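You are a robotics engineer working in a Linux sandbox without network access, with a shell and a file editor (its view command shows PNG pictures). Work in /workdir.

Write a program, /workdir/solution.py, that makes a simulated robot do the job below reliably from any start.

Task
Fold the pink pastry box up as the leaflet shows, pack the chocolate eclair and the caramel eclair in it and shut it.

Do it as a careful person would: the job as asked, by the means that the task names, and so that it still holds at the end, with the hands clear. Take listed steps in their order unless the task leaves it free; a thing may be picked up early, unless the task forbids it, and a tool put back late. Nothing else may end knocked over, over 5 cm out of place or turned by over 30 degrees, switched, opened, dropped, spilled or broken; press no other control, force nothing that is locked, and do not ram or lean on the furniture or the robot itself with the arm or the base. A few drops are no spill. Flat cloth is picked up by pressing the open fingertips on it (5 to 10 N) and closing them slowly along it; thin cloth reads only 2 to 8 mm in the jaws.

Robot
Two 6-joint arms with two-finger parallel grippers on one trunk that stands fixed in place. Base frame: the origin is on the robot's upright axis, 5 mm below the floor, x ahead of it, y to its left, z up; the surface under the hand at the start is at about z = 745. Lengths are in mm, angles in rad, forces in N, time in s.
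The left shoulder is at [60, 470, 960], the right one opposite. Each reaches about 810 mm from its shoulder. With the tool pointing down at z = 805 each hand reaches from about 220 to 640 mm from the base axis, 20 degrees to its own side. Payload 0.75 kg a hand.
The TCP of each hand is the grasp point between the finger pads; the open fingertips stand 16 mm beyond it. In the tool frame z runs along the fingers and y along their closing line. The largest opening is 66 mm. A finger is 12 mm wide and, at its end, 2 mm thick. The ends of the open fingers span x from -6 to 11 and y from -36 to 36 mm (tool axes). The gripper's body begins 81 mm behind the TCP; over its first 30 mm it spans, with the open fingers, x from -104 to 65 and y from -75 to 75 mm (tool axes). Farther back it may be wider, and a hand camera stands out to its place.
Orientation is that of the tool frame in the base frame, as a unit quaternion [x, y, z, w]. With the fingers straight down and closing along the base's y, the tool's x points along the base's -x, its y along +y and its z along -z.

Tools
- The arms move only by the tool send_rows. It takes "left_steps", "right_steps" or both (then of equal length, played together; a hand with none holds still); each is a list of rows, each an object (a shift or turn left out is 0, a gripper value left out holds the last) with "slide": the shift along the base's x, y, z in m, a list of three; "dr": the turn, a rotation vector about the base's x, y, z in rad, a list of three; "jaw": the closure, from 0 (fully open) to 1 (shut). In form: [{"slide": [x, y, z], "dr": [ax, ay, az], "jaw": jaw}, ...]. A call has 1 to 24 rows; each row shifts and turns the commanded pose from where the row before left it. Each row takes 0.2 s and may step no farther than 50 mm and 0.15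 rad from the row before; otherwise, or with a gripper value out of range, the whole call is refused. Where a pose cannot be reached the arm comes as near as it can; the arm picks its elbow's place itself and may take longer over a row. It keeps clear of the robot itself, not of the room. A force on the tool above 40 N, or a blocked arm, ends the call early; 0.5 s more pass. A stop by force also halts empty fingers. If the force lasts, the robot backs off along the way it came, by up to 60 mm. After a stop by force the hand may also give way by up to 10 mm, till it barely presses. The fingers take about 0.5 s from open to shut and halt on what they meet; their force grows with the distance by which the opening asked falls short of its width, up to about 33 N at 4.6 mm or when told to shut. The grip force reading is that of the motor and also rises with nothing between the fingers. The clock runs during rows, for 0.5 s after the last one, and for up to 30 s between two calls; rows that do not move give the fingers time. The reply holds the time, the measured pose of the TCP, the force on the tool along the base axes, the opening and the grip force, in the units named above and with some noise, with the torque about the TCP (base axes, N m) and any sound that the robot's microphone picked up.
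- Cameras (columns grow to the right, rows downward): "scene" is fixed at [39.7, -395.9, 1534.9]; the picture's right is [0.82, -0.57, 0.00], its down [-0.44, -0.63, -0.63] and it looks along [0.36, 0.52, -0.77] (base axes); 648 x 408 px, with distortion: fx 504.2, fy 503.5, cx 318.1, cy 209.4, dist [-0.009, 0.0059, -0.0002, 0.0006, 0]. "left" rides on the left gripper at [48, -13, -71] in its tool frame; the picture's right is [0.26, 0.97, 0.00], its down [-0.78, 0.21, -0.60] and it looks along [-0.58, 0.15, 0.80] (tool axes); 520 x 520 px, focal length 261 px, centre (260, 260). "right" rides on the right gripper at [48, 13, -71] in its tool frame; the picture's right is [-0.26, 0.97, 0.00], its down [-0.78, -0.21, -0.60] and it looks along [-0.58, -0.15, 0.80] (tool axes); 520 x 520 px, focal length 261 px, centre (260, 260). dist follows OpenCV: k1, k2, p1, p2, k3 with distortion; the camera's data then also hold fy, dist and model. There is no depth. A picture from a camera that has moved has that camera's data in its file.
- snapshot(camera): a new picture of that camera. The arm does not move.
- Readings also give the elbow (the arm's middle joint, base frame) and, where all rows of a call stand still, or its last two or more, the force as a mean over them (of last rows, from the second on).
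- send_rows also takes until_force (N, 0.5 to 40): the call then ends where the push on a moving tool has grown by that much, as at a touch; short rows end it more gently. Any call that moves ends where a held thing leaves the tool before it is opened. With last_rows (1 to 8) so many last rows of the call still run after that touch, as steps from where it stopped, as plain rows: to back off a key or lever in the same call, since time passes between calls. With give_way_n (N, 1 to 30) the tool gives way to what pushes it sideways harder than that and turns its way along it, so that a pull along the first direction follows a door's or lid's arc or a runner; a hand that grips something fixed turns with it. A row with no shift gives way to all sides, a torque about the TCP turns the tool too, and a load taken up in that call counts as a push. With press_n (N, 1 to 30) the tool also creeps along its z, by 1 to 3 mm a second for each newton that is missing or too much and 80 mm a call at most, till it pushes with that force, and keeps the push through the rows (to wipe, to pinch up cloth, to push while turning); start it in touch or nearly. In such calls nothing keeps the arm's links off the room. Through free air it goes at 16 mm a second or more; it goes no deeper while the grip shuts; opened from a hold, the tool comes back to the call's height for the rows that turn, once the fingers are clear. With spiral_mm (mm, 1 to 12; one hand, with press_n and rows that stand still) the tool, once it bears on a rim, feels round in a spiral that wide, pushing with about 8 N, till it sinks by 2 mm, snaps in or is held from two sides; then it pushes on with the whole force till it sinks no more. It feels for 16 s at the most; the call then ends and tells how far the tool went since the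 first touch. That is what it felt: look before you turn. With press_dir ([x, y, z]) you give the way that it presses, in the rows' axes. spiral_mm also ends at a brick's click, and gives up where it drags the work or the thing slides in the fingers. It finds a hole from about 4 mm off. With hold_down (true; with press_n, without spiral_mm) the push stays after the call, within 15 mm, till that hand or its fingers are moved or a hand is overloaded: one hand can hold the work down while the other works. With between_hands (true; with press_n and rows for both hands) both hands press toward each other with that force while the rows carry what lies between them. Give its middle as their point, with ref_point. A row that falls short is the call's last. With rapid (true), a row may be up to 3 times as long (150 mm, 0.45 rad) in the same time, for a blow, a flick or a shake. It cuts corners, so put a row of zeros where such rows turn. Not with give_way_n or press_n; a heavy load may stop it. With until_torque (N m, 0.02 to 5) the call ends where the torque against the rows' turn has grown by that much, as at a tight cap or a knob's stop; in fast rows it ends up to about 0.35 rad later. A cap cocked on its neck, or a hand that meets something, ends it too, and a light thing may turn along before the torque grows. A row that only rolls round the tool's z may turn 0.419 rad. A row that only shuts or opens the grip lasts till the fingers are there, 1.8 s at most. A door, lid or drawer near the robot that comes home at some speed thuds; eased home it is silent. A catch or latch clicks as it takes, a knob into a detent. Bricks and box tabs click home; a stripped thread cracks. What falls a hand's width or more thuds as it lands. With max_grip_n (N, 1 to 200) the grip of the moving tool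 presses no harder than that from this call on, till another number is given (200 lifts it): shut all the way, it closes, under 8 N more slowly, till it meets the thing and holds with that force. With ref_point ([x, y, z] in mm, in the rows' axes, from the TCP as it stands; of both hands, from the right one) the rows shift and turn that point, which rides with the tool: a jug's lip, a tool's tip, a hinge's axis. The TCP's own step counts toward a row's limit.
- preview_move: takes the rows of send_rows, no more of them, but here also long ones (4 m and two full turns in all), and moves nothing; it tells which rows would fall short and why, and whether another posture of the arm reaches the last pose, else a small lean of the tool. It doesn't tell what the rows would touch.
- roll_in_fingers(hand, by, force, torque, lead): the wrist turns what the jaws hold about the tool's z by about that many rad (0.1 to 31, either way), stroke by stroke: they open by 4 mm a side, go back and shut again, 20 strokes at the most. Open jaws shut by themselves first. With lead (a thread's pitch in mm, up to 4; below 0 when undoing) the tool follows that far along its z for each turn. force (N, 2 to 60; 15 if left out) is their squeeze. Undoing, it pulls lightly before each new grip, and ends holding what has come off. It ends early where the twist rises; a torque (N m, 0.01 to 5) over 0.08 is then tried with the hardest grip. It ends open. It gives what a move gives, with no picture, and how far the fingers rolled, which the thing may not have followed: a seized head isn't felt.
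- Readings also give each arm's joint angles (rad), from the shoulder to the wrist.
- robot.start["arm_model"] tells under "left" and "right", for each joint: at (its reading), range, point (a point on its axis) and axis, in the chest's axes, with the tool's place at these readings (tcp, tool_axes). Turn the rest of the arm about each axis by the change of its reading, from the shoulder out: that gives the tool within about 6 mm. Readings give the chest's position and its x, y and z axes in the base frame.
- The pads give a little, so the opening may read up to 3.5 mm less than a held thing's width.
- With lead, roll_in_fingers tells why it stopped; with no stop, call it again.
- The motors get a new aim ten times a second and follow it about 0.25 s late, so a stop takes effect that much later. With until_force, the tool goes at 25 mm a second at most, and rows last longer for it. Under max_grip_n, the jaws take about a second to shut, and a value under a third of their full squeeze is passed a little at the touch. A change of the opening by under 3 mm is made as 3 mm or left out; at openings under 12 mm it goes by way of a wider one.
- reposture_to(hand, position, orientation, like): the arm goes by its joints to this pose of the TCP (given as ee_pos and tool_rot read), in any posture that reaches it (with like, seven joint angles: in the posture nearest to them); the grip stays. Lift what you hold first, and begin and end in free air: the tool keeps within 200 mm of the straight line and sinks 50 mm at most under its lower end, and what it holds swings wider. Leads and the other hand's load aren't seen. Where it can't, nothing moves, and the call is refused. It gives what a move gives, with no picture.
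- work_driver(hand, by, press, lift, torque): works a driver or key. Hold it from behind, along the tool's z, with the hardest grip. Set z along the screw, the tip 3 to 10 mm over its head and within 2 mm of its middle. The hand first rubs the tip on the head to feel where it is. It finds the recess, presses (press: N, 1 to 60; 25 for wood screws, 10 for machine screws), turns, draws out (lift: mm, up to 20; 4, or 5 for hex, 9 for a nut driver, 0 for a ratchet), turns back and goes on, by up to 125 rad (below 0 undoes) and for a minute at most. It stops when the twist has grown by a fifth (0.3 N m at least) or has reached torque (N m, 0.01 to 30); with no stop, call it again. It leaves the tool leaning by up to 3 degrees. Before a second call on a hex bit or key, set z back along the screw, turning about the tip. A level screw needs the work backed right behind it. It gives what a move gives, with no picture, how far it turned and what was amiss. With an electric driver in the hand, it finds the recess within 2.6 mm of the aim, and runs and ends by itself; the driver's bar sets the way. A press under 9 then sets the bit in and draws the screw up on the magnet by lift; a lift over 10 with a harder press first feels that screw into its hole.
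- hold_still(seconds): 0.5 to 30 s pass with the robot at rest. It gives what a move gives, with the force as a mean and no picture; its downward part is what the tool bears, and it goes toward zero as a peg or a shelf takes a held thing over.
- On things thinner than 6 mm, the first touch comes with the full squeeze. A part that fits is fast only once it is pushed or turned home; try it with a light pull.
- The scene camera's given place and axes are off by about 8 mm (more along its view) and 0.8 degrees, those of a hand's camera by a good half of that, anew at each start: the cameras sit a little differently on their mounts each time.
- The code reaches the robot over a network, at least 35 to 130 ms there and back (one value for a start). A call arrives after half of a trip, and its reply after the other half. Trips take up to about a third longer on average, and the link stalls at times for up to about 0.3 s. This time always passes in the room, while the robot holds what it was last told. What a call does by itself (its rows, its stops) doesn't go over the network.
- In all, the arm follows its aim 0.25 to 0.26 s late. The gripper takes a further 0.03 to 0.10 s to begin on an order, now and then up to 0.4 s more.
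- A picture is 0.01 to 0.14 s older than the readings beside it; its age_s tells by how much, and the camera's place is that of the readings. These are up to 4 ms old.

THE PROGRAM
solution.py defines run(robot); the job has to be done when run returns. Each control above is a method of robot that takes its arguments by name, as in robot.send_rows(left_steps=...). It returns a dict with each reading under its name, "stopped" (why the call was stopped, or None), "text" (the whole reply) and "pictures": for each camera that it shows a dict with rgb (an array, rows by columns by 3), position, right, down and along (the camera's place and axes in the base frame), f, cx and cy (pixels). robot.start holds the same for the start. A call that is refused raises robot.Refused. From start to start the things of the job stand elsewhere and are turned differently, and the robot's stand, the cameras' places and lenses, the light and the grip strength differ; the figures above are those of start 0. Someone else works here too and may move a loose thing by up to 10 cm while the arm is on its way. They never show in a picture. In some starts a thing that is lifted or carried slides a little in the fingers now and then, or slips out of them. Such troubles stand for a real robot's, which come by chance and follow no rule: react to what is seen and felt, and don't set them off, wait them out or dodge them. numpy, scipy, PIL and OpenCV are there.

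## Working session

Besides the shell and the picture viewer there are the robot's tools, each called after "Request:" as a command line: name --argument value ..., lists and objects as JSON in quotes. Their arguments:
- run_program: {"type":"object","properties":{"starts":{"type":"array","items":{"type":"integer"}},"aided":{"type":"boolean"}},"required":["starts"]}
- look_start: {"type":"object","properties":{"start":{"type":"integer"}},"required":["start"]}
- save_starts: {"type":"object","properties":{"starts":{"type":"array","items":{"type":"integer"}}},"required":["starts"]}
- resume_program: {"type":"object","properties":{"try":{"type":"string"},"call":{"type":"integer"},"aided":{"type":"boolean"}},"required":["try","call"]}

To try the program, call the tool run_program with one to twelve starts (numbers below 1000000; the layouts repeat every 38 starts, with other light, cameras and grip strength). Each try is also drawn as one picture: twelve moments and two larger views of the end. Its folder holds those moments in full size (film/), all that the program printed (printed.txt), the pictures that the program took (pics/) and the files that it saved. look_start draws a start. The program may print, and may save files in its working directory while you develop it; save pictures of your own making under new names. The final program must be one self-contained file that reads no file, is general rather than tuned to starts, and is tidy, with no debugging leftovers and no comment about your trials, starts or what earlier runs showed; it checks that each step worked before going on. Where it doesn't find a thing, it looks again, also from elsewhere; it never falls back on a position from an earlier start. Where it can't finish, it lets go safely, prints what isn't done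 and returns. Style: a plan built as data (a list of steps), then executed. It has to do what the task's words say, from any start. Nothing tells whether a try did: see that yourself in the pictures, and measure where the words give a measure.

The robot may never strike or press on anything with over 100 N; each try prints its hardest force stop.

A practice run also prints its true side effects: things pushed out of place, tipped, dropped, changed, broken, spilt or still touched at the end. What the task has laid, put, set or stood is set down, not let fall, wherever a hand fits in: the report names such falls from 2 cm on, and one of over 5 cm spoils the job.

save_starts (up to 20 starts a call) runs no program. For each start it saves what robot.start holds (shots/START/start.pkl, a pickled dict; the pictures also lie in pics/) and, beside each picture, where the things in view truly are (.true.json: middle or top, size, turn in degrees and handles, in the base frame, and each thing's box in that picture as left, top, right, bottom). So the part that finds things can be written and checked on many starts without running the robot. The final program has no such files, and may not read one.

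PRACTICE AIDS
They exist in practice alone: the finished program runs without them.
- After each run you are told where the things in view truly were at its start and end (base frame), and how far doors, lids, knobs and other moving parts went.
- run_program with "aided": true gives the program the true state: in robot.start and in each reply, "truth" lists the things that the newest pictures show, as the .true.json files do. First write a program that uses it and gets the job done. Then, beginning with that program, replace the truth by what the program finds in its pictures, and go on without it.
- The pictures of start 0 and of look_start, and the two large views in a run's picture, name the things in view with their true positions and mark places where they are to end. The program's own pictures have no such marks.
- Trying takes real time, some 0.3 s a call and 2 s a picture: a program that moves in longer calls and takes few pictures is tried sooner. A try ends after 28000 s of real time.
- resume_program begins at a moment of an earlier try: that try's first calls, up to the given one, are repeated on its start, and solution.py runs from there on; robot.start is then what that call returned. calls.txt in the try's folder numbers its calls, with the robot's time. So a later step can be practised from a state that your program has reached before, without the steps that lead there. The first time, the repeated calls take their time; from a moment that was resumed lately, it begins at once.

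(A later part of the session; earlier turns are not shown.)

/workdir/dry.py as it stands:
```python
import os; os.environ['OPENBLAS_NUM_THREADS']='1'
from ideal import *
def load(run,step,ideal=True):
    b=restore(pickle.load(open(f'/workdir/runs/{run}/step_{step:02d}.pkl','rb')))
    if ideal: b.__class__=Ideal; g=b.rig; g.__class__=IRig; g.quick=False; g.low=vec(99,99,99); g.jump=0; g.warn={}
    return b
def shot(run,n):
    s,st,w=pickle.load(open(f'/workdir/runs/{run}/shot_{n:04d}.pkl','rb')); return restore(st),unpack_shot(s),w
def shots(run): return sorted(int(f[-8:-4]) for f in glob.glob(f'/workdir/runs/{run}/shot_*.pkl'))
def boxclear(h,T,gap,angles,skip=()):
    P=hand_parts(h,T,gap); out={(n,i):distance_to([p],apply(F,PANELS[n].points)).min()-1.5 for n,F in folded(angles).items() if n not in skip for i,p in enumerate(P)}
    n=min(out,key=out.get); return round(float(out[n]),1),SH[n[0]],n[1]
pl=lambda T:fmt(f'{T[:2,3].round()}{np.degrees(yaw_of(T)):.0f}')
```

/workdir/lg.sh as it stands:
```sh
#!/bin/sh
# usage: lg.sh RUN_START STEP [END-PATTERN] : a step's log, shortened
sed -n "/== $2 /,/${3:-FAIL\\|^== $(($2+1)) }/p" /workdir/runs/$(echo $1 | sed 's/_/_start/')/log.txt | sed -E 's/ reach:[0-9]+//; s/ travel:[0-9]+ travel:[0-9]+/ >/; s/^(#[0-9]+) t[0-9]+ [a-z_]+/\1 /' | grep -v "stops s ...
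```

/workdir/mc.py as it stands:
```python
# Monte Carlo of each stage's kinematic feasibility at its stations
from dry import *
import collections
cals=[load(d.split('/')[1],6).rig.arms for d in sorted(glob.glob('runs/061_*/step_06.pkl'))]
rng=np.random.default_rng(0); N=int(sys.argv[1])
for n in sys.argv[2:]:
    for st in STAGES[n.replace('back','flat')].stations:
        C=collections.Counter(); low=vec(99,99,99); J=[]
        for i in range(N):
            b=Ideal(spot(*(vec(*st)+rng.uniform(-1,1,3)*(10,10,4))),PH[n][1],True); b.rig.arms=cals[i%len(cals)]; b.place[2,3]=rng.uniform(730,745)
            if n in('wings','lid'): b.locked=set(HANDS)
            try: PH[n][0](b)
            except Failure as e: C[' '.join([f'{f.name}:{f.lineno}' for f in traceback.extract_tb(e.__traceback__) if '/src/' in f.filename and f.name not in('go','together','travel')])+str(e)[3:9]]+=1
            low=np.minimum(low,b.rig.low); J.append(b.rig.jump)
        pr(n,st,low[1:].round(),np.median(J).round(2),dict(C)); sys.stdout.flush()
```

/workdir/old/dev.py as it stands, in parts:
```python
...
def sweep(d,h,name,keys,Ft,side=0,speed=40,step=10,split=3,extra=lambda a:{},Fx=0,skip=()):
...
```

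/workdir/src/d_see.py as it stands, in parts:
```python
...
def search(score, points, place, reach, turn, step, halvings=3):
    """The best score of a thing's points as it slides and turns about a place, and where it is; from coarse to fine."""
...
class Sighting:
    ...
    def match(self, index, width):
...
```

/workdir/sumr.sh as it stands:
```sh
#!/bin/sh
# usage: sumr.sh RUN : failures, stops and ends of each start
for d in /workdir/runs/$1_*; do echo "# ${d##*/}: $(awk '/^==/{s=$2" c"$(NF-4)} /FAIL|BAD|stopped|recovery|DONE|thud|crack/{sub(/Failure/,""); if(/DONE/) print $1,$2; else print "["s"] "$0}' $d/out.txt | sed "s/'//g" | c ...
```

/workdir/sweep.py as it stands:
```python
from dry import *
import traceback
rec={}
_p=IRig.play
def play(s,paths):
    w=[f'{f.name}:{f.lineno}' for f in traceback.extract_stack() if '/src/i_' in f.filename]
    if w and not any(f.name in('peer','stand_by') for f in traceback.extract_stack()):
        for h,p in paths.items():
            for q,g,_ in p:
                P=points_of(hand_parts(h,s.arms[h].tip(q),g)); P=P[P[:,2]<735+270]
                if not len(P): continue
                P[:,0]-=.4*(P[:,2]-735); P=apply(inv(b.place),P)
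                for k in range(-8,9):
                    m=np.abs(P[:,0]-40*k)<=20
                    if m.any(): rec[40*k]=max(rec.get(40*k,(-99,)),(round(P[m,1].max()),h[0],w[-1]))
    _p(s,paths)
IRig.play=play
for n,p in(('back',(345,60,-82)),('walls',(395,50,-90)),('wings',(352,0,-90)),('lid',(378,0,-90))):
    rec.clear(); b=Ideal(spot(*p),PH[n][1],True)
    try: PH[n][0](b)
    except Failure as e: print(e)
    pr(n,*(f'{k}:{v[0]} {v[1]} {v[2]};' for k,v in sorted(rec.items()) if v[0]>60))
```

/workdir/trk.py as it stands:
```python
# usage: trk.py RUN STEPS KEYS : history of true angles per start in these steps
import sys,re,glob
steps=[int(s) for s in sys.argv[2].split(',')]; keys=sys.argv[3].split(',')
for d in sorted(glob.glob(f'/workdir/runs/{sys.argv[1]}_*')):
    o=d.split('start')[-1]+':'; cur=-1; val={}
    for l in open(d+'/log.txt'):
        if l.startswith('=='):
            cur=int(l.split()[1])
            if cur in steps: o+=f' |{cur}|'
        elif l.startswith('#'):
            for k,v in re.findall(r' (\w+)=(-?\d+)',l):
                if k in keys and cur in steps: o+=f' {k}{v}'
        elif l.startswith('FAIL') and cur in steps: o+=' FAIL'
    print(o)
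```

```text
truly, at the end (base frame, mm): pink pastry box left wall top middle [402.0, 214.0, 796.0], turned to 89.5 degrees (shut 90.0, open 0.0); pink pastry box left outer wall middle [402.0, 217.0, 769.0], turned to 89.5 degrees (shut 90.0, open 0.0); pink pastry box left lid wing middle [402.0, 201.0, 774.0], turned to 103.1 degrees (shut 90.0, open 0.0); pink pastry box left inner wall middle [402.0, 210.0, 769.0], turned to 89.7 degrees (shut 90.0, open 0.0); pink pastry box lid middle [399.0, 134.0, 794.0], turned to 91.5 degrees (shut 90.0, open 0.0); pink pastry box front wall middle [347.0, 136.0, 768.0], turned to 89.3 degrees (shut 90.0, open 0.0); pink pastry box tuck flap middle [350.0, 136.0, 767.0], turned to 88.0 degrees (shut 90.0, open 0.0); pink pastry box back wall middle [450.0, 132.0, 769.0], turned to 91.1 degrees (shut 90.0, open 0.0); pink pastry box right wall top middle [396.0, 54.0, 796.0], turned to 86.9 degrees (shut 90.0, open 0.0); white eclair tray middle [459.0, -58.0, 743.0], turned -94.0 degrees; pink pastry box right lid wing middle [397.0, 65.0, 774.0], turned to 98.8 degrees (shut 90.0, open 0.0); pink pastry box right inner wall middle [396.0, 58.0, 770.0], turned to 92.4 degrees (shut 90.0, open 0.0); pink pastry box right outer wall middle [395.0, 50.0, 769.0], turned to 89.5 degrees (shut 90.0, open 0.0)
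truly, parts that move: pink pastry box front wall turns from 90 (shut) to 0 (open) degrees: 0 at the start, 0 to 89.7 on the way, 89.3 at the end; pink pastry box left front ear turns from 90 (shut) to 0 (open) degrees: -0 at the start, -0 to 158 on the way, 89.4 at the end; pink pastry box left outer wall turns from 90 (shut) to 0 (open) degrees: -0 at the start, -0 to 90.5 on the way, 89.5 at the end; pink pastry box back wall turns from 90 (shut) to 0 (open) degrees: -0 at the start, -0 to 151 on the way, 91.1 at the end; pink pastry box right front ear turns from 90 (shut) to 0 (open) degrees: -0 at the start, -6.3 to 162.7 on the way, 89.4 at the end; pink pastry box left wall top turns from 90 (shut) to 0 (open) degrees: -0 at the start, -0.1 to 97.2 on the way, 89.5 at the end; pink pastry box right outer wall turns from 90 (shut) to 0 (open) degrees: -0 at the start, -0 to 90.5 on the way, 89.5 at the end; pink pastry box left back ear turns from 90 (shut) to 0 (open) degrees: 0 at the start, -37.8 to 147.3 on the way, 89.4 at the end

start 109: the program ran to its end; ended at 695 s after 372 calls; force stops 0; side effects: eclair tray was pushed out of place; pastry box front is still touched; picture: runs/063_start109/film.png
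truly, at the start (base frame, mm): pink pastry box middle [293.0, 175.0, 745.0], turned -102.0 degrees; chocolate eclair middle [482.0, -175.0, 761.0], turned -141.0 degrees; pink pastry box inside top [297.0, 174.0, 747.0], turned -102.0 degrees; caramel eclair middle [432.0, -118.0, 760.0], turned -137.0 degrees; pink pastry box left back ear middle [390.0, 259.0, 745.0], turned to 0.0 degrees (shut 90.0, open 0.0); pink pastry box back wall middle [370.0, 158.0, 745.0], turned to -0.0 degrees (shut 90.0, open 0.0); pink pastry box left outer wall middle [316.0, 283.0, 745.0], turned to -0.0 degrees (shut 90.0, open 0.0); pink pastry box left wall top middle [323.0, 314.0, 745.0], turned to -0.0 degrees (shut 90.0, open 0.0); pink pastry box left lid wing middle [466.0, 232.0, 745.0], turned to 0.0 degrees (shut 90.0, open 0.0); pink pastry box right inner wall middle [257.0, 7.0, 745.0], turned to -0.0 degrees (shut 90.0, open 0.0); pink pastry box lid middle [446.0, 142.0, 745.0], turned to -0.0 degrees (shut 90.0, open 0.0); pink pastry box right back ear middle [348.0, 59.0, 745.0], turned to 0.0 degrees (shut 90.0, open 0.0); pink pastry box left inner wall middle [329.0, 343.0, 745.0], turned to -0.0 degrees (shut 90.0, open 0.0); pink pastry box right wall top middle [264.0, 36.0, 745.0], turned to -0.0 degrees (shut 90.0, open 0.0); white eclair tray middle [457.0, -146.0, 748.0], turned 131.0 degrees; pink pastry box left front ear middle [238.0, 291.0, 745.0], turned to -0.0 degrees (shut 90.0, open 0.0)
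truly, at the end (base frame, mm): pink pastry box middle [413.0, 37.0, 745.0], turned -83.0 degrees; chocolate eclair middle [551.0, -264.0, 761.0], turned -141.0 degrees; pink pastry box inside top [417.0, 37.0, 747.0], turned -83.0 degrees; caramel eclair middle [501.0, -207.0, 760.0], turned -137.0 degrees; pink pastry box front wall middle [362.0, 31.0, 773.0], turned to 89.2 degrees (shut 90.0, open 0.0); pink pastry box right front ear middle [375.0, -71.0, 772.0], turned to 2.3 degrees (shut 90.0, open 0.0); pink pastry box right outer wall middle [427.0, -73.0, 746.0], turned to 0.6 degrees (shut 90.0, open 0.0); pink pastry box right back ear middle [454.0, -44.0, 772.0], turned to 77.6 degrees (shut 90.0, open 0.0); pink pastry box left front ear middle [375.0, 113.0, 772.0], turned to 89.4 degrees (shut 90.0, open 0.0); pink pastry box left inner wall middle [404.0, 113.0, 775.0], turned to 96.4 degrees (shut 90.0, open 0.0); pink pastry box right wall top middle [430.0, -103.0, 748.0], turned to 40.1 degrees (shut 90.0, open 0.0); pink pastry box left wall top middle [404.0, 116.0, 801.0], turned to 82.8 degrees (shut 90.0, open 0.0); pink pastry box left outer wall middle [403.0, 120.0, 773.0], turned to 89.5 degrees (shut 90.0, open 0.0); pink pastry box right inner wall middle [433.0, -126.0, 768.0], turned to -0.7 degrees (shut 90.0, open 0.0); pink pastry box back wall middle [465.0, 43.0, 773.0], turned to 88.6 degrees (shut 90.0, open 0.0); pink pastry box right lid wing middle [496.0, -46.0, 847.0], turned to 1.2 degrees (shut 90.0, open 0.0)
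truly, parts that move: pink pastry box left back ear turns from 90 (shut) to 0 (open) degrees: 0 at the start, -29.9 to 147.2 on the way, 89.4 at the end; pink pastry box back wall turns from 90 (shut) to 0 (open) degrees: -0 at the start, -0 to 148.9 on the way, 88.6 at the end; pink pastry box left outer wall turns from 90 (shut) to 0 (open) degrees: -0 at the start, -0 to 90.5 on the way, 89.5 at the end; pink pastry box left wall top turns from 90 (shut) to 0 (open) degrees: -0 at the start, -0 to 95.9 on the way, 82.8 at the end; pink pastry box left lid wing turns from 90 (shut) to 0 (open) degrees: 0 at the start, -10.9 to 38.5 on the way, 2.5 at the end; pink pastry box right inner wall turns from 90 (shut) to 0 (open) degrees: -0 at the start, -0.7 to 13.5 on the way, -0.7 at the end; pink pastry box lid turns from 90 (shut) to 0 (open) degrees: -0 at the start, -48 to 5.5 on the way, -20.9 at the end; pink pastry box right back ear turns from 90 (shut) to 0 (open) degrees: 0 at the start, -29.9 to 136.9 on the way, 77.6 at the end

start 81: the program ran to its end; ended at 942 s after 516 calls; force stops 0; side effects: none; picture: runs/063_start81/film.png
truly, at the start (base frame, mm): pink pastry box middle [339.0, 80.0, 739.0], turned -56.0 degrees; chocolate eclair middle [392.0, -373.0, 755.0], turned 120.0 degrees; pink pastry box inside top [343.0, 82.0, 741.0], turned -56.0 degrees; caramel eclair middle [456.0, -332.0, 754.0], turned 124.0 degrees; white eclair tray middle [424.0, -352.0, 742.0], turned 32.0 degrees; pink pastry box right outer wall middle [401.0, -12.0, 739.0], turned to -0.0 degrees (shut 90.0, open 0.0); pink pastry box front wall middle [274.0, 37.0, 739.0], turned to 0.0 degrees (shut 90.0, open 0.0); pink pastry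 box right front ear middle [332.0, -48.0, 739.0], turned to -0.0 degrees (shut 90.0, open 0.0); pink pastry box right wall top middle [418.0, -38.0, 739.0], turned to -0.0 degrees (shut 90.0, open 0.0); pink pastry box back wall middle [405.0, 124.0, 739.0], turned to -0.0 degrees (shut 90.0, open 0.0); pink pastry box right back ear middle [461.0, 38.0, 739.0], turned to 0.0 degrees (shut 90.0, open 0.0); pink pastry box right inner wall middle [435.0, -63.0, 739.0], turned to -0.0 degrees (shut 90.0, open 0.0); pink pastry box left outer wall middle [278.0, 173.0, 739.0], turned to -0.0 degrees (shut 90.0, open 0.0); pink pastry box left front ear middle [218.0, 122.0, 739.0], turned to -0.0 degrees (shut 90.0, open 0.0); pink pastry box left back ear middle [347.0, 208.0, 739.0], turned to 0.0 degrees (shut 90.0, open 0.0); pink pastry box lid middle [470.0, 167.0, 739.0], turned to -0.0 degrees (shut 90.0, open 0.0)
truly, at the end (base frame, mm): pink pastry box right wall top middle [383.0, -87.0, 794.0], turned to 87.8 degrees (shut 90.0, open 0.0); pink pastry box right outer wall middle [383.0, -91.0, 767.0], turned to 89.5 degrees (shut 90.0, open 0.0); pink pastry box right inner wall middle [384.0, -83.0, 768.0], turned to 91.4 degrees (shut 90.0, open 0.0); pink pastry box right lid wing middle [385.0, -75.0, 772.0], turned to 101.2 degrees (shut 90.0, open 0.0); pink pastry box lid middle [388.0, -7.0, 792.0], turned to 91.4 degrees (shut 90.0, open 0.0); pink pastry box left wall top middle [391.0, 73.0, 795.0], turned to 83.8 degrees (shut 90.0, open 0.0); white eclair tray middle [424.0, -352.0, 742.0], turned 32.0 degrees; pink pastry box front wall middle [336.0, -5.0, 766.0], turned to 89.2 degrees (shut 90.0, open 0.0); pink pastry box tuck flap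 middle [339.0, -5.0, 766.0], turned to 88.1 degrees (shut 90.0, open 0.0); pink pastry box left outer wall middle [391.0, 76.0, 767.0], turned to 89.5 degrees (shut 90.0, open 0.0); pink pastry box left inner wall middle [391.0, 69.0, 768.0], turned to 95.4 degrees (shut 90.0, open 0.0); pink pastry box back wall middle [438.0, -10.0, 767.0], turned to 91.2 degrees (shut 90.0, open 0.0)
truly, parts that move: pink pastry box right outer wall turns from 90 (shut) to 0 (open) degrees: -0 at the start, -0 to 90.5 on the way, 89.5 at the end; pink pastry box front wall turns from 90 (shut) to 0 (open) degrees: 0 at the start, 0 to 89.9 on the way, 89.2 at the end; pink pastry box right front ear turns from 90 (shut) to 0 (open) degrees: -0 at the start, -10.6 to 158.6 on the way, 89.4 at the end; pink pastry box right wall top turns from 90 (shut) to 0 (open) degrees: -0 at the start, -0 to 90.1 on the way, 87.8 at the end; pink pastry box back wall turns from 90 (shut) to 0 (open) degrees: -0 at the start, -0 to 151.5 on the way, 91.2 at the end; pink pastry box right back ear turns from 90 (shut) to 0 (open) degrees: 0 at the start, -39.6 to 152.3 on the way, 89.4 at the end; pink pastry box right inner wall turns from 90 (shut) to 0 (open) degrees: -0 at the start, -0 to 109.8 on the way, 91.4 at the end; pink pastry box left outer wall turns from 90 (shut) to 0 (open) degrees: -0 at the start, -0 to 90.6 on the way, 89.5 at the end

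start 82: the program ran to its end; ended at 959 s after 523 calls; force stops 0; side effects: none; picture: runs/063_start82/film.png
truly, at the start (base frame, mm): pink pastry box middle [287.0, 50.0, 736.0], turned -61.0 degrees; chocolate eclair middle [368.0, -307.0, 752.0], turned -48.0 degrees; pink pastry box inside top [290.0, 52.0, 738.0], turned -61.0 degrees; caramel eclair middle [314.0, -360.0, 752.0], turned -44.0 degrees; pink pastry box right back ear middle [405.0, -1.0, 736.0], turned to 0.0 degrees (shut 90.0, open 0.0); pink pastry box right outer wall middle [341.0, -46.0, 736.0], turned to -0.0 degrees (shut 90.0, open 0.0); pink pastry box back wall middle [356.0, 89.0, 736.0], turned to -0.0 degrees (shut 90.0, open 0.0); pink pastry box right wall top middle [356.0, -73.0, 736.0], turned to -0.0 degrees (shut 90.0, open 0.0); pink pastry box right inner wall middle [371.0, -99.0, 736.0], turned to -0.0 degrees (shut 90.0, open 0.0); pink pastry box right lid wing middle [469.0, 47.0, 736.0], turned to 0.0 degrees (shut 90.0, open 0.0); pink pastry box right front ear middle [269.0, -77.0, 736.0], turned to -0.0 degrees (shut 90.0, open 0.0); pink pastry box lid middle [423.0, 127.0, 736.0], turned to -0.0 degrees (shut 90.0, open 0.0); pink pastry box front wall middle [218.0, 12.0, 736.0], turned to 0.0 degrees (shut 90.0, open 0.0); white eclair tray middle [341.0, -334.0, 739.0], turned -136.0 degrees; pink pastry box left back ear middle [304.0, 178.0, 736.0], turned to 0.0 degrees (shut 90.0, open 0.0); pink pastry box left outer wall middle [232.0, 147.0, 736.0], turned to -0.0 degrees (shut 90.0, open 0.0)
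truly, at the end (base frame, mm): pink pastry box right wall top middle [384.0, -77.0, 792.0], turned to 83.3 degrees (shut 90.0, open 0.0); pink pastry box right outer wall middle [384.0, -80.0, 764.0], turned to 89.5 degrees (shut 90.0, open 0.0); pink pastry box right inner wall middle [384.0, -73.0, 766.0], turned to 95.9 degrees (shut 90.0, open 0.0); pink pastry box right lid wing middle [385.0, -65.0, 770.0], turned to 101.1 degrees (shut 90.0, open 0.0); white eclair tray middle [343.0, -338.0, 739.0], turned -136.0 degrees; pink pastry box lid middle [385.0, 3.0, 789.0], turned to 91.5 degrees (shut 90.0, open 0.0); pink pastry box left wall top middle [386.0, 84.0, 792.0], turned to 80.7 degrees (shut 90.0, open 0.0); pink pastry box front wall middle [333.0, 4.0, 764.0], turned to 89.3 degrees (shut 90.0, open 0.0); pink pastry box tuck flap middle [336.0, 4.0, 763.0], turned to 88.0 degrees (shut 90.0, open 0.0); pink pastry box left outer wall middle [386.0, 87.0, 764.0], turned to 89.6 degrees (shut 90.0, open 0.0); pink pastry box left inner wall middle [386.0, 80.0, 766.0], turned to 98.4 degrees (shut 90.0, open 0.0); pink pastry box back wall middle [436.0, 3.0, 764.0], turned to 91.2 degrees (shut 90.0, open 0.0); leaflet middle [649.0, 123.0, 868.0], turned -80.0 degrees
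truly, parts that move: pink pastry box right back ear turns from 90 (shut) to 0 (open) degrees: 0 at the start, -29.6 to 141.1 on the way, 89.4 at the end; pink pastry box right outer wall turns from 90 (shut) to 0 (open) degrees: -0 at the start, -0 to 90.5 on the way, 89.5 at the end; pink pastry box back wall turns from 90 (shut) to 0 (open) degrees: -0 at the start, -0 to 148.8 on the way, 91.2 at the end; pink pastry box right wall top turns from 90 (shut) to 0 (open) degrees: -0 at the start, -0 to 98.4 on the way, 83.3 at the end; pink pastry box right inner wall turns from 90 (shut) to 0 (open) degrees: -0 at the start, -0 to 109.5 on the way, 95.9 at the end; pink pastry box right lid wing turns from 90 (shut) to 0 (open) degrees: 0 at the start, 0 to 172 on the way, 101.1 at the end; pink pastry box right front ear turns from 90 (shut) to 0 (open) degrees: -0 at the start, -4 to 157.4 on the way, 89.4 at the end; pink pastry box lid turns from 90 (shut) to 0 (open) degrees: -0 at the start, -47.3 to 91.5 on the way, 91.5 at the end

start 84: the program ran to its end; ended at 864 s after 496 calls; force stops 0; side effects: none; picture: runs/063_start84/film.png
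truly, at the start (base frame, mm): pink pastry box middle [335.0, 127.0, 750.0], turned -89.0 degrees; chocolate eclair middle [365.0, -299.0, 765.0], turned 164.0 degrees; pink pastry box inside top [339.0, 127.0, 752.0], turned -89.0 degrees; caramel eclair middle [383.0, -226.0, 765.0], turned 168.0 degrees; pink pastry box front wall middle [256.0, 126.0, 750.0], turned to 0.0 degrees (shut 90.0, open 0.0); pink pastry box back wall middle [414.0, 128.0, 750.0], turned to -0.0 degrees (shut 90.0, open 0.0); pink pastry box left outer wall middle [333.0, 238.0, 750.0], turned to -0.0 degrees (shut 90.0, open 0.0); pink pastry box left front ear middle [255.0, 228.0, 750.0], turned to -0.0 degrees (shut 90.0, open 0.0); pink pastry box left back ear middle [411.0, 231.0, 750.0], turned to 0.0 degrees (shut 90.0, open 0.0); pink pastry box right outer wall middle [336.0, 16.0, 750.0], turned to -0.0 degrees (shut 90.0, open 0.0); pink pastry box left wall top middle [332.0, 269.0, 750.0], turned to -0.0 degrees (shut 90.0, open 0.0); pink pastry box right front ear middle [258.0, 24.0, 750.0], turned to -0.0 degrees (shut 90.0, open 0.0); pink pastry box right back ear middle [414.0, 26.0, 750.0], turned to 0.0 degrees (shut 90.0, open 0.0); pink pastry box right wall top middle [337.0, -15.0, 750.0], turned to -0.0 degrees (shut 90.0, open 0.0); pink pastry box left inner wall middle [332.0, 299.0, 750.0], turned to -0.0 degrees (shut 90.0, open 0.0); pink pastry box lid middle [491.0, 129.0, 750.0], turned to -0.0 degrees (shut 90.0, open 0.0)
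truly, at the end (base frame, mm): pink pastry box middle [383.0, 2.0, 750.0], turned -93.0 degrees; pink pastry box right wall top middle [379.0, -78.0, 805.0], turned to 87.2 degrees (shut 90.0, open 0.0); white eclair tray middle [374.0, -262.0, 753.0], turned 76.0 degrees; pink pastry box right outer wall middle [379.0, -82.0, 778.0], turned to 89.5 degrees (shut 90.0, open 0.0); pink pastry box right lid wing middle [380.0, -66.0, 783.0], turned to 100.9 degrees (shut 90.0, open 0.0); pink pastry box lid middle [384.0, 2.0, 803.0], turned to 91.5 degrees (shut 90.0, open 0.0); pink pastry box left wall top middle [388.0, 82.0, 805.0], turned to 91.2 degrees (shut 90.0, open 0.0); pink pastry box front wall middle [332.0, 5.0, 777.0], turned to 89.3 degrees (shut 90.0, open 0.0); pink pastry box tuck flap middle [335.0, 5.0, 776.0], turned to 88.0 degrees (shut 90.0, open 0.0); pink pastry box left outer wall middle [388.0, 85.0, 778.0], turned to 89.5 degrees (shut 90.0, open 0.0); pink pastry box left inner wall middle [388.0, 78.0, 778.0], turned to 88.0 degrees (shut 90.0, open 0.0); pink pastry box back wall middle [434.0, -1.0, 778.0], turned to 91.2 degrees (shut 90.0, open 0.0); leaflet middle [702.0, 174.0, 881.0], turned -95.0 degrees
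truly, parts that move: pink pastry box front wall turns from 90 (shut) to 0 (open) degrees: 0 at the start, 0 to 90.2 on the way, 89.3 at the end; pink pastry box back wall turns from 90 (shut) to 0 (open) degrees: -0 at the start, -0 to 149 on the way, 91.2 at the end; pink pastry box left outer wall turns from 90 (shut) to 0 (open) degrees: -0 at the start, -0 to 90.5 on the way, 89.5 at the end; pink pastry box left front ear turns from 90 (shut) to 0 (open) degrees: -0 at the start, -0 to 159.9 on the way, 89.4 at the end; pink pastry box left back ear turns from 90 (shut) to 0 (open) degrees: 0 at the start, -29.9 to 148.7 on the way, 89.4 at the end; pink pastry box right outer wall turns from 90 (shut) to 0 (open) degrees: -0 at the start, -0 to 90.5 on the way, 89.5 at the end; pink pastry box left wall top turns from 90 (shut) to 0 (open) degrees: -0 at the start, -0 to 94.4 on the way, 91.2 at the end; pink pastry box right front ear turns from 90 (shut) to 0 (open) degrees: -0 at the start, -8.4 to 155.9 on the way, 89.4 at the end

start 98: the program ran to its end; ended at 912 s after 519 calls; force stops 0; side effects: none; picture: runs/063_start98/film.png
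truly, at the start (base frame, mm): pink pastry box middle [357.0, 88.0, 742.0], turned -91.0 degrees; chocolate eclair middle [231.0, -293.0, 757.0], turned 112.0 degrees; pink pastry box inside top [361.0, 88.0, 743.0], turned -91.0 degrees; caramel eclair middle [300.0, -262.0, 757.0], turned 116.0 degrees; pink pastry box front wall middle [278.0, 90.0, 742.0], turned to 0.0 degrees (shut 90.0, open 0.0); pink pastry box back wall middle [436.0, 87.0, 742.0], turned to -0.0 degrees (shut 90.0, open 0.0); pink pastry box left outer wall middle [359.0, 199.0, 742.0], turned to -0.0 degrees (shut 90.0, open 0.0); pink pastry box left front ear middle [281.0, 192.0, 742.0], turned to -0.0 degrees (shut 90.0, open 0.0); pink pastry box right outer wall middle [354.0, -23.0, 742.0], turned to -0.0 degrees (shut 90.0, open 0.0); pink pastry box right front ear middle [277.0, -12.0, 742.0], turned to -0.0 degrees (shut 90.0, open 0.0); pink pastry box left back ear middle [436.0, 189.0, 742.0], turned to 0.0 degrees (shut 90.0, open 0.0); pink pastry box left wall top middle [359.0, 230.0, 742.0], turned to -0.0 degrees (shut 90.0, open 0.0); pink pastry box right back ear middle [432.0, -15.0, 742.0], turned to 0.0 degrees (shut 90.0, open 0.0); pink pastry box right wall top middle [354.0, -53.0, 742.0], turned to -0.0 degrees (shut 90.0, open 0.0); pink pastry box left inner wall middle [360.0, 260.0, 742.0], turned to -0.0 degrees (shut 90.0, open 0.0); pink pastry box lid middle [513.0, 85.0, 742.0], turned to -0.0 degrees (shut 90.0, open 0.0)
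truly, at the end (base frame, mm): pink pastry box right wall top middle [375.0, -85.0, 797.0], turned to 84.2 degrees (shut 90.0, open 0.0); white eclair tray middle [270.0, -279.0, 744.0], turned 24.0 degrees; pink pastry box right outer wall middle [375.0, -89.0, 769.0], turned to 89.5 degrees (shut 90.0, open 0.0); pink pastry box right inner wall middle [376.0, -82.0, 771.0], turned to 95.0 degrees (shut 90.0, open 0.0); pink pastry box right lid wing middle [377.0, -74.0, 775.0], turned to 100.8 degrees (shut 90.0, open 0.0); pink pastry box lid middle [380.0, -5.0, 794.0], turned to 91.5 degrees (shut 90.0, open 0.0); pink pastry box left wall top middle [384.0, 75.0, 797.0], turned to 85.5 degrees (shut 90.0, open 0.0); pink pastry box front wall middle [328.0, -2.0, 769.0], turned to 89.3 degrees (shut 90.0, open 0.0); pink pastry box tuck flap middle [331.0, -3.0, 768.0], turned to 88.0 degrees (shut 90.0, open 0.0); pink pastry box left outer wall middle [385.0, 78.0, 769.0], turned to 89.5 degrees (shut 90.0, open 0.0); pink pastry box left inner wall middle [384.0, 71.0, 771.0], turned to 93.7 degrees (shut 90.0, open 0.0); pink pastry box left lid wing middle [385.0, 62.0, 775.0], turned to 103.3 degrees (shut 90.0, open 0.0); pink pastry box back wall middle [431.0, -8.0, 769.0], turned to 91.2 degrees (shut 90.0, open 0.0); leaflet middle [631.0, -188.0, 873.0], turned -130.0 degrees
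truly, parts that move: pink pastry box front wall turns from 90 (shut) to 0 (open) degrees: 0 at the start, 0 to 90 on the way, 89.3 at the end; pink pastry box back wall turns from 90 (shut) to 0 (open) degrees: -0 at the start, -0 to 150 on the way, 91.2 at the end; pink pastry box left outer wall turns from 90 (shut) to 0 (open) degrees: -0 at the start, -0 to 90.5 on the way, 89.5 at the end; pink pastry box left front ear turns from 90 (shut) to 0 (open) degrees: -0 at the start, -0 to 152.8 on the way, 89.4 at the end; pink pastry box right outer wall turns from 90 (shut) to 0 (open) degrees: -0 at the start, -0 to 90.5 on the way, 89.5 at the end; pink pastry box right front ear turns from 90 (shut) to 0 (open) degrees: -0 at the start, -6.9 to 153.8 on the way, 89.4 at the end; pink pastry box left back ear turns from 90 (shut) to 0 (open) degrees: 0 at the start, -34.5 to 148.4 on the way, 89.4 at the end; pink pastry box left wall top turns from 90 (shut) to 0 (open) degrees: -0 at the start, -0.1 to 95.2 on the way, 85.5 at the end

start 103: the program ran to its end; ended at 970 s after 543 calls; force stops 0; side effects: none; picture: runs/063_start103/film.png
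truly, at the start (base frame, mm): pink pastry box middle [317.0, 15.0, 742.0], turned -102.0 degrees; chocolate eclair middle [256.0, -389.0, 757.0], turned -166.0 degrees; pink pastry box inside top [321.0, 14.0, 743.0], turned -102.0 degrees; caramel eclair middle [235.0, -316.0, 757.0], turned -162.0 degrees; pink pastry box back wall middle [394.0, -2.0, 742.0], turned to -0.0 degrees (shut 90.0, open 0.0); white eclair tray middle [245.0, -352.0, 744.0], turned 106.0 degrees; pink pastry box right back ear middle [371.0, -102.0, 742.0], turned to 0.0 degrees (shut 90.0, open 0.0); pink pastry box right outer wall middle [293.0, -94.0, 742.0], turned to -0.0 degrees (shut 90.0, open 0.0); pink pastry box lid middle [470.0, -19.0, 742.0], turned to -0.0 degrees (shut 90.0, open 0.0); pink pastry box front wall middle [240.0, 32.0, 742.0], turned to 0.0 degrees (shut 90.0, open 0.0); pink pastry box left back ear middle [415.0, 98.0, 742.0], turned to 0.0 degrees (shut 90.0, open 0.0); pink pastry box right wall top middle [286.0, -124.0, 742.0], turned to -0.0 degrees (shut 90.0, open 0.0); pink pastry box left outer wall middle [341.0, 123.0, 742.0], turned to -0.0 degrees (shut 90.0, open 0.0); pink pastry box right lid wing middle [450.0, -109.0, 742.0], turned to 0.0 degrees (shut 90.0, open 0.0); pink pastry box right inner wall middle [280.0, -153.0, 742.0], turned to -0.0 degrees (shut 90.0, open 0.0); pink pastry box left lid wing middle [490.0, 71.0, 742.0], turned to 0.0 degrees (shut 90.0, open 0.0)
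truly, at the end (base frame, mm): pink pastry box right wall top middle [377.0, -80.0, 797.0], turned to 80.2 degrees (shut 90.0, open 0.0); pink pastry box right outer wall middle [377.0, -83.0, 769.0], turned to 89.6 degrees (shut 90.0, open 0.0); pink pastry box right inner wall middle [377.0, -76.0, 771.0], turned to 98.9 degrees (shut 90.0, open 0.0); pink pastry box right lid wing middle [378.0, -68.0, 775.0], turned to 101.1 degrees (shut 90.0, open 0.0); pink pastry box lid middle [380.0, 0.0, 794.0], turned to 91.5 degrees (shut 90.0, open 0.0); pink pastry box left wall top middle [383.0, 80.0, 797.0], turned to 85.3 degrees (shut 90.0, open 0.0); white eclair tray middle [246.0, -355.0, 744.0], turned 106.0 degrees; pink pastry box front wall middle [328.0, 2.0, 769.0], turned to 89.3 degrees (shut 90.0, open 0.0); pink pastry box tuck flap middle [331.0, 2.0, 768.0], turned to 88.0 degrees (shut 90.0, open 0.0); pink pastry box left outer wall middle [383.0, 83.0, 769.0], turned to 89.5 degrees (shut 90.0, open 0.0); pink pastry box left inner wall middle [383.0, 76.0, 770.0], turned to 93.9 degrees (shut 90.0, open 0.0); pink pastry box left lid wing middle [383.0, 67.0, 775.0], turned to 103.3 degrees (shut 90.0, open 0.0); pink pastry box back wall middle [431.0, -2.0, 769.0], turned to 91.2 degrees (shut 90.0, open 0.0)
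truly, parts that move: pink pastry box back wall turns from 90 (shut) to 0 (open) degrees: -0 at the start, -0 to 149.7 on the way, 91.2 at the end; pink pastry box right back ear turns from 90 (shut) to 0 (open) degrees: 0 at the start, -33.1 to 149.4 on the way, 89.4 at the end; pink pastry box right outer wall turns from 90 (shut) to 0 (open) degrees: -0 at the start, -0 to 90.5 on the way, 89.6 at the end; pink pastry box lid turns from 90 (shut) to 0 (open) degrees: -0 at the start, -48.3 to 91.5 on the way, 91.5 at the end; pink pastry box front wall turns from 90 (shut) to 0 (open) degrees: 0 at the start, 0 to 90 on the way, 89.3 at the end; pink pastry box left back ear turns from 90 (shut) to 0 (open) degrees: 0 at the start, -33.1 to 147 on the way, 89.4 at the end; pink pastry box right wall top turns from 90 (shut) to 0 (open) degrees: -0 at the start, -0 to 98.3 on the way, 80.2 at the end; pink pastry box left outer wall turns from 90 (shut) to 0 (open) degrees: -0 at the start, -0 to 90.5 on the way, 89.5 at the end
```

```bash
cd /workdir
mkdir -p old/src_063 && cp src/*.py old/src_063/; ./sumr.sh 063 200
```

```text
# 063_start103: [15 c336] #349 pack:85 pick_up:72 stopped : stopped in row 4 (right hand): the held thing left the tool; the commanded pose is now the measured one
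[15 c336] FAIL (the chocolate eclair is not in the fingers) [pack:87, check_load:63]
[15 c336] recovery [None, None]
[20 c495] look#503 swing_lid:333 bend_flap_in:328 1s BAD err[2 1]0 lt=90/85 rt=90/80 ri=90/99
DONE t970
# 063_start104: DONE t1051
# 063_start109: [14 c310] FAIL (the right hand has no hold of the side wall (opening 0.0)) [fold_side:247, check_grip:83]
[14 c310] recovery [None, None]
[14 c310] FAIL (the right hand has no hold of the side wall (opening 0.0)) [fold_side:247, check_grip:83]
# 063_start76: DONE t923
# 063_start77: [13 c279] FAIL (the left outer crease stands at 101 degrees) [fold_side:262, require:10]
[13 c279] recovery [None, None]
[13 c279] #349 fold_side:242 stopped : stopped in row 10 (left hand): the force on the tool passed its limit at 40 N (the readings are from after the stop); the commanded pose is now the measured one
[13 c279] FAIL (stopped in row 10 (left hand): the force on the tool passed its limit at 40 N (the readings are from after the stop); the commanded pose is now the measured one) [fold_side:242, run:23
# 063_start78: [4 c62] FAIL (the flat box does not follow the hands) [slide_blank:197]
[4 c62] recovery [None, None]
[4 c62] FAIL (the flat box does not follow the hands) [slide_blank:197]
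# 063_start81: DONE t942
# 063_start82: DONE t959
# 063_start84: DONE t864
# 063_start91: DONE t971
# 063_start96: DONE t977
# 063_start98: DONE t912
```

```bash
cd /workdir && W=190 ./lg.sh 063_77 13 | tail -22
```

```text
#293 :241 raise_side:225 | l[-148 -26 67] e[0.4 -1.9 -1.5] F[-3 -5 3] g58.4 r[26 -52 37] e[0.9 1.9 -0.6] F[4 -3 11] g2.3 lo=21 lt=9 li=8
#294 :241 raise_side:226 | l[-61 -24 96] e[-2.7 -1.5 -3.1] F[-8 -3 4] g49.7 lo=91 lbe=91 lt=16
#295 :241 raise_side:227 | l[-46 -22 87] e[-3.1 -1.6 -4.1] F[-7 -4 4] g40.1 lt=56 li=10
#296 :241 raise_side:228 | l[-43 -18 74] e[0.7 -3.2 -3.4] F[-6 -3 3] g0.0 lt=64
#297 :241 raise_side:229 | l[-72 -15 70] e[1.8 -1.8 -2] F[6 4 -1] g60.5 lo=84 lbe=88 lt=71
#298 :242 | l[-75 -15 23] e[-1.6 -0.7 -2.9] F[-4 -4 4] g35.0 lo=88 lt=84 lfe=89 li=72
#299 :243 | l[-73 -14 14] e[1.5 0.5 -0.7] F[-1 -3 5] g24.7 lt=89 li=75
#300 :245 | l[-79 -14 14] e[-0.4 0.7 -2.3] F[-7 -3 2] g8.3 lt=71 li=109
#301 :247 check_grip:81 |
#302 :248 |
#303 :249 |
#304 :250 | l[-79 -14 14] e[-0.2 0.7 -0.4] F[-7 -2 21] g8.4
#305 :251 | l[-79 -14 13] e[0.1 0.9 2.4] F[-7 -5 28] g8.3
#306 :252 | l[-79 -14 14] e[-0.4 0.9 0.8] F[2 2 -0] g8.4
#307 :253 | l[-79 -14 14] e[0 0.6 0.9] F[2 3 -2] g30.4 li=98
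#308 :254 | l[-80 -31 76] e[-0.6 -1 -2.4] F[4 4 -3] g30.4 lo=52 lbe=85 lt=47 li=64
#309 :257 | l[-79 -6 73] e[-1 -1 -2] F[-4 -4 1] g0.0
#310 :258 | l[-77 -6 60] e[0.7 -0.7 0.5] F[1 -3 15] g0.0 lbe=88 lt=51 li=70
#311 :259 | l[-79 -15 87] e[-1 0.1 -2.9] F[5 5 -4] g0.0 lo=49 lbe=85 lt=47 li=64
#312 :261 look:176 peer:72 > | l[-1 -44 173] e[-0.2 -0.3 -3.3] F[-1 1 -4] g66.0
look#315 fold_side:261 look:176 1s sh0.71 n221 moved[0 2]-0 err[-4 -1]0 lbe=90/85 lo=101/49 lt=91/47 li=90/64
FAIL Failure('the left outer crease stands at 101 degrees') ['fold_side:262', 'require:10']
```

```bash
cd /workdir && cat > t1.py <<'E'
import re,glob,sys
for d in sorted(glob.glob('runs/06[13]_*')):
    cur=-1; o={}
    for l in open(d+'/log.txt'):
        if l.startswith('=='): cur=int(l.split()[1]); seen=False; on=False
        if cur in(13,14):
            h='lr'[cur-13]
            if l.startswith('look') and not seen: err=re.search(r'err\[[^]]*\]',l); o[cur]=err.group(0) if err else ''
            m=re.match(r'\s*#\d+ (?:t\d+ )?fold_side:(\d+) (\||heard)',l)
            if 'raise_side' in l and 'pry' not in l: seen=True
            if m:
                n=int(m.group(1))-(20 if '063' in d else 0)
                if n in(223,225,228,229,230,231,232,233,238) or 'heard' in l:
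                    g=re.search(h+r'\[(\S+) \S+ (\S+)\] e\[\S+ \S+ (\S+)\] F\[\S+ \S+ (\S+)\] g(\S+)',l)
                    a=re.findall(' '+h+r'(t=\S+)',l)
                    if 'heard' in l: o[cur]+=' CLICK'
                    elif a or n in(225,231): o[cur]+=f" |{n-220} "+(f"z{g.group(2)} F{g.group(4)} g{g.group(5)} " if g and n in(225,231) else '')+' '.join(a)
            if l.startswith('FAIL'): cur=-1
    for k,v in o.items(): print(d.split('start')[1],'LR'[k-13],v)
E
python t1.py
```

```text
38 L err[-1 1] |5 z16 F0 g8.4 t=70 |10 t=75 |11 z13 F21 g8.7 t=81 CLICK |18 t=88
38 R err[-2 1] |5 z19 F3 g8.4 t=71 |11 z17 F25 g8.4 t=80 CLICK |18 t=83
40 L err[-3 3] |5 z16 F3 g8.4 t=71 |10 t=80 CLICK |11 z14 F28 g9.0  |18 t=85
40 R err[-4 1] |5 z13 F0 g2.0 
41 L err[2 5] |5 z15 F-2 g8.3 t=72 |10 t=80 CLICK |11 z12 F23 g9.0 
41 R err[2 5] |5 z19 F3 g8.3 t=72 |10 t=80 CLICK |11 z13 F27 g9.3  |18 t=88
53 L err[4 6] |5 z15 F1 g8.6 t=70 |10 t=81 CLICK |11 z14 F27 g8.6  |18 t=84
53 R err[3 6] |5 z13 F0 g2.1 
57 L err[3 1] |5 z15 F2 g8.5 t=70 |10 t=72 |11 z14 F27 g8.8  |12 t=74 |18 t=86 CLICK
57 R err[3 2] |5 z18 F6 g8.5 t=71 |11 z17 F25 g8.5 t=80 CLICK |18 t=84
66 L err[5 5] |5 z17 F4 g8.4 t=71 |10 t=76 |11 z15 F26 g9.0  |18 t=85 CLICK
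66 R err[5 5] |3 t=95 |5 z16 F1 g8.4 t=71 |11 z14 F24 g8.7 t=80 CLICK |18 t=90
68 L err[-1 2] |5 z16 F-0 g8.0 t=71 |10 t=80 CLICK |11 z13 F23 g8.8  |18 t=83
68 R err[-2 2] |5 z19 F2 g8.0 t=72 |10 t=81 CLICK |11 z14 F20 g9.1 
70 L err[-1 -4] |5 z17 F2 g8.3 t=71 |10 t=81 CLICK |11 z13 F24 g8.8  |18 t=83
70 R err[-0 -4] |3 t=86 |5 z17 F0 g8.3 t=71 |10 t=81 CLICK |11 z14 F24 g9.0 
71 L err[-4 -1] |5 z16 F4 g8.4 t=72 |10 t=80 CLICK |11 z12 F24 g8.8  |18 t=86
71 R err[-4 -2] |5 z19 F2 g8.8 t=72 |10 t=81 CLICK |11 z13 F22 g8.8  |18 t=85
75 L err[-2 -5] |3 t=92 |5 z18 F3 g8.6 t=71 |10 t=80 CLICK |11 z14 F28 g9.0 
75 R err[-2 -5] |3 t=88 |5 z16 F1 g8.6 t=71 |10 t=81 CLICK |11 z14 F23 g9.0  |18 t=83
103 L err[3 5] |5 z17 F2 g8.2 t=72 |10 t=81 CLICK |11 z13 F22 g8.8  |18 t=84
103 R err[4 3] |5 z18 F4 g8.2 t=72 |10 t=80 CLICK |11 z13 F22 g9.2 
104 L err[4 5] |5 z17 F3 g8.6 t=71 |10 t=80 CLICK |11 z15 F31 g8.9  |18 t=88
104 R err[4 5] |5 z19 F5 g8.6 t=71 |10 t=81 CLICK |11 z13 F24 g8.9  |18 t=87
109 L err[-4 -2] |5 z20 F5 g8.3 t=70 |10 t=81 CLICK |11 z12 F23 g8.8 
109 R err[-4 -2] |5 z17 F1 g0.0 
76 L err[-3 1] |5 z14 F3 g8.3 t=72 |10 t=78 |11 z13 F32 g9.0  |18 t=94 CLICK
76 R err[-2 1] |5 z18 F4 g8.3 t=71 |10 t=81 CLICK |11 z13 F23 g9.0  |18 t=88
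77 L err[-4 -1] |3 t=89 |5 z14 F2 g8.3 t=71 |11 z13 F28 g8.3  |18 t=51
81 L err[-5 -3] |3 t=82 |5 z15 F0 g8.9 t=72 |10 t=80 CLICK |11 z13 F22 g8.9  |18 t=84
81 R err[-5 -3] |3 t=90 |5 z17 F2 g8.2 t=70 |10 t=80 CLICK |11 z14 F24 g8.9  |18 t=88
82 L err[5 0] |5 z18 F2 g8.2 t=72 |10 t=81 CLICK |11 z13 F21 g8.8 
82 R err[6 0] |5 z18 F2 g8.4 t=71 |10 t=78 |11 z16 F24 g8.6 t=81 CLICK |18 t=83
84 L err[2 3] |3 t=94 |5 z16 F-1 g8.1 t=72 |10 t=81 CLICK |11 z14 F33 g8.7  |18 t=91
84 R err[1 2] |3 t=97 |5 z17 F3 g8.4 t=71 |10 t=81 CLICK |11 z13 F27 g9.0  |18 t=87
91 L err[4 6] |5 z17 F5 g8.4 t=71 |10 t=80 CLICK |11 z14 F23 g9.1  |18 t=87
91 R err[3 7] |5 z18 F3 g8.4 t=71 |10 t=81 CLICK |11 z13 F22 g8.7  |18 t=85
96 L err[2 -1] |3 t=91 |5 z14 F1 g8.6 t=70 |10 t=75 |11 z13 F26 g8.6  |18 t=87 CLICK
96 R err[2 -2] |3 t=93 |5 z17 F5 g8.6 t=71 |10 t=76 |11 z16 F27 g8.6 t=80 CLICK |18 t=88
98 L err[-3 2] |3 t=95 |5 z17 F2 g8.1 t=72 |10 t=81 CLICK |11 z13 F23 g9.0  |18 t=84
98 R err[-2 2] |3 t=95 |5 z17 F3 g8.1 t=71 |10 t=80 CLICK |11 z13 F28 g9.0  |18 t=84
```

```bash
cd /workdir && python trk.py 063 8,9,10,11,12,13,14 rbe,rfe,lfe,lbe,B | cut -c1-210; W=190 ./lg.sh 063_109 9
```

```text
103: |8| B68 rbe148 lfe9 rbe85 |9| rfe157 rfe90 |10| lfe15 lfe156 lfe89 |11| B63 lbe146 lbe84 |12| B93 B86 |13| lbe90 B88 |14| rfe88 rbe90 rfe90
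104: |8| lfe12 B70 rbe139 rbe79 |9| rfe162 rfe93 |10| lfe16 lfe157 lfe90 |11| B64 lbe147 lbe84 |12| B93 B87 |13| lbe90 |14| rbe90 rfe89 B89
109: |8| B66 rbe137 lfe13 rbe78 |9| B69 lfe23 rfe4 lfe18 rfe9 lfe13 rfe4 |10| B71 lfe10 lfe15 lfe152 lfe154 lfe88 |11| lbe146 B62 lbe84 B65 |12| B93 B86 |13| lbe90 lfe90 B88 |14| FAIL FAIL
76: |8| lfe12 B73 rbe146 rbe83 |9| rfe161 rfe93 |10| lfe14 lfe158 lfe91 |11| B65 lbe151 lbe86 |12| B93 B88 |13| lbe90 |14| rbe90 rfe89
77: |8| B67 rbe150 rbe86 |9| lfe9 rfe162 rfe93 |10| lfe15 lfe158 lfe161 lfe92 |11| B63 lbe149 lbe85 |12| B93 B86 |13| lbe91 lbe88 lfe89 lbe85 lbe88 lbe85 FAIL B83 rfe91 B92 lbe88 B88 lbe85 B86 lbe83 lfe92 lbe92
78:
81: |8| B71 rbe151 rbe87 |9| rfe158 rfe91 |10| lfe10 lfe14 lfe160 lfe163 lfe93 |11| B62 lbe149 B65 lbe86 |12| B93 B87 |13| lbe90 lbe88 lfe89 |14| rbe90 B89
82: |8| rbe140 B65 lfe10 rbe80 |9| rfe156 rfe90 |10| lfe14 lfe156 lfe90 |11| B62 lbe144 B65 lbe83 |12| B93 B86 |13| lbe90 B88 |14| rbe90
84: |8| B65 rbe150 rbe86 |9| rfe155 rfe89 |10| lfe15 lfe158 lfe91 |11| B62 lbe148 B64 lbe84 |12| B93 B86 |13| lbe91 lbe89 B88 |14| rbe90
91: |8| B70 rbe145 lfe11 rbe83 |9| rfe162 rfe94 |10| lfe15 lfe159 lfe92 |11| B63 lbe147 B65 lbe84 |12| B93 B87 |13| lbe90 lfe89 |14| rbe90 rfe89 B89
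96: |8| lfe12 B69 rbe134 rbe76 |9| rfe164 rfe94 |10| lfe14 rfe92 lfe156 lfe159 lfe90 |11| B64 lbe144 lbe82 |12| B93 B87 |13| B84 lbe91 lbe88 B87 |14| rfe90 rfe88 rfe90 rbe90 B89
98: |8| B68 lfe8 rbe152 rbe87 |9| rfe153 rfe87 |10| lfe14 lfe152 lfe87 |11| B64 lbe148 lbe84 |12| B93 B87 |13| lfe90 lbe90 |14| rfe90 rbe90 B89
== 9 fold in the right front ear call 217 t426 at [408 39]-86
#218 :161 > | r[147 -85 71] e[-1.9 -0.6 -0.5] F[-3 5 -5] g0.0
#219 :161 > | r[147 -86 71] e[-1.8 -1.6 -0.5] F[-3 4 -5] g0.0
#220 :163 | l[-69 -59 28] e[-6.3 2.4 -6.3] F[-4 3 9] g4.4 r[51 -45 36] e[-0.1 -4.8 -1.5] F[3 -2 4] g0.0 box[420 49 -73 0] d[-9 13] B=69 lfe=23 F=85 rfe=4
#221 :164 |
#222 :165 | l[-69 -60 28] e[-5.8 1.6 -6.5] F[-2 1 8] g3.4 r[101 -36 38] e[-0.9 -2.6 -1.9] F[-4 4 -4] g0.0 box[415 44 -77 0] d[-5 8] lfe=18 rfe=9
#223 :166 draw_back:74 | r[126 -36 63] e[0.7 -2.6 -2.3] F[-4 5 -4] g0.0 box[408 38 -82 0] d[1 0] lfe=13 rfe=4
#224 :168 look:176 peer:72 > | r[-3 -46 176] e[-1.8 -2 0.4] F[10 -6 -2] g65.8
look#227 fold_ear:168 look:176 0s sh0.92 n426 moved[-3 -2]4 err[-4 -2]0 rfe=84/4
== 10 fold in the left front ear call 228 t451 at [405 42]-82
```

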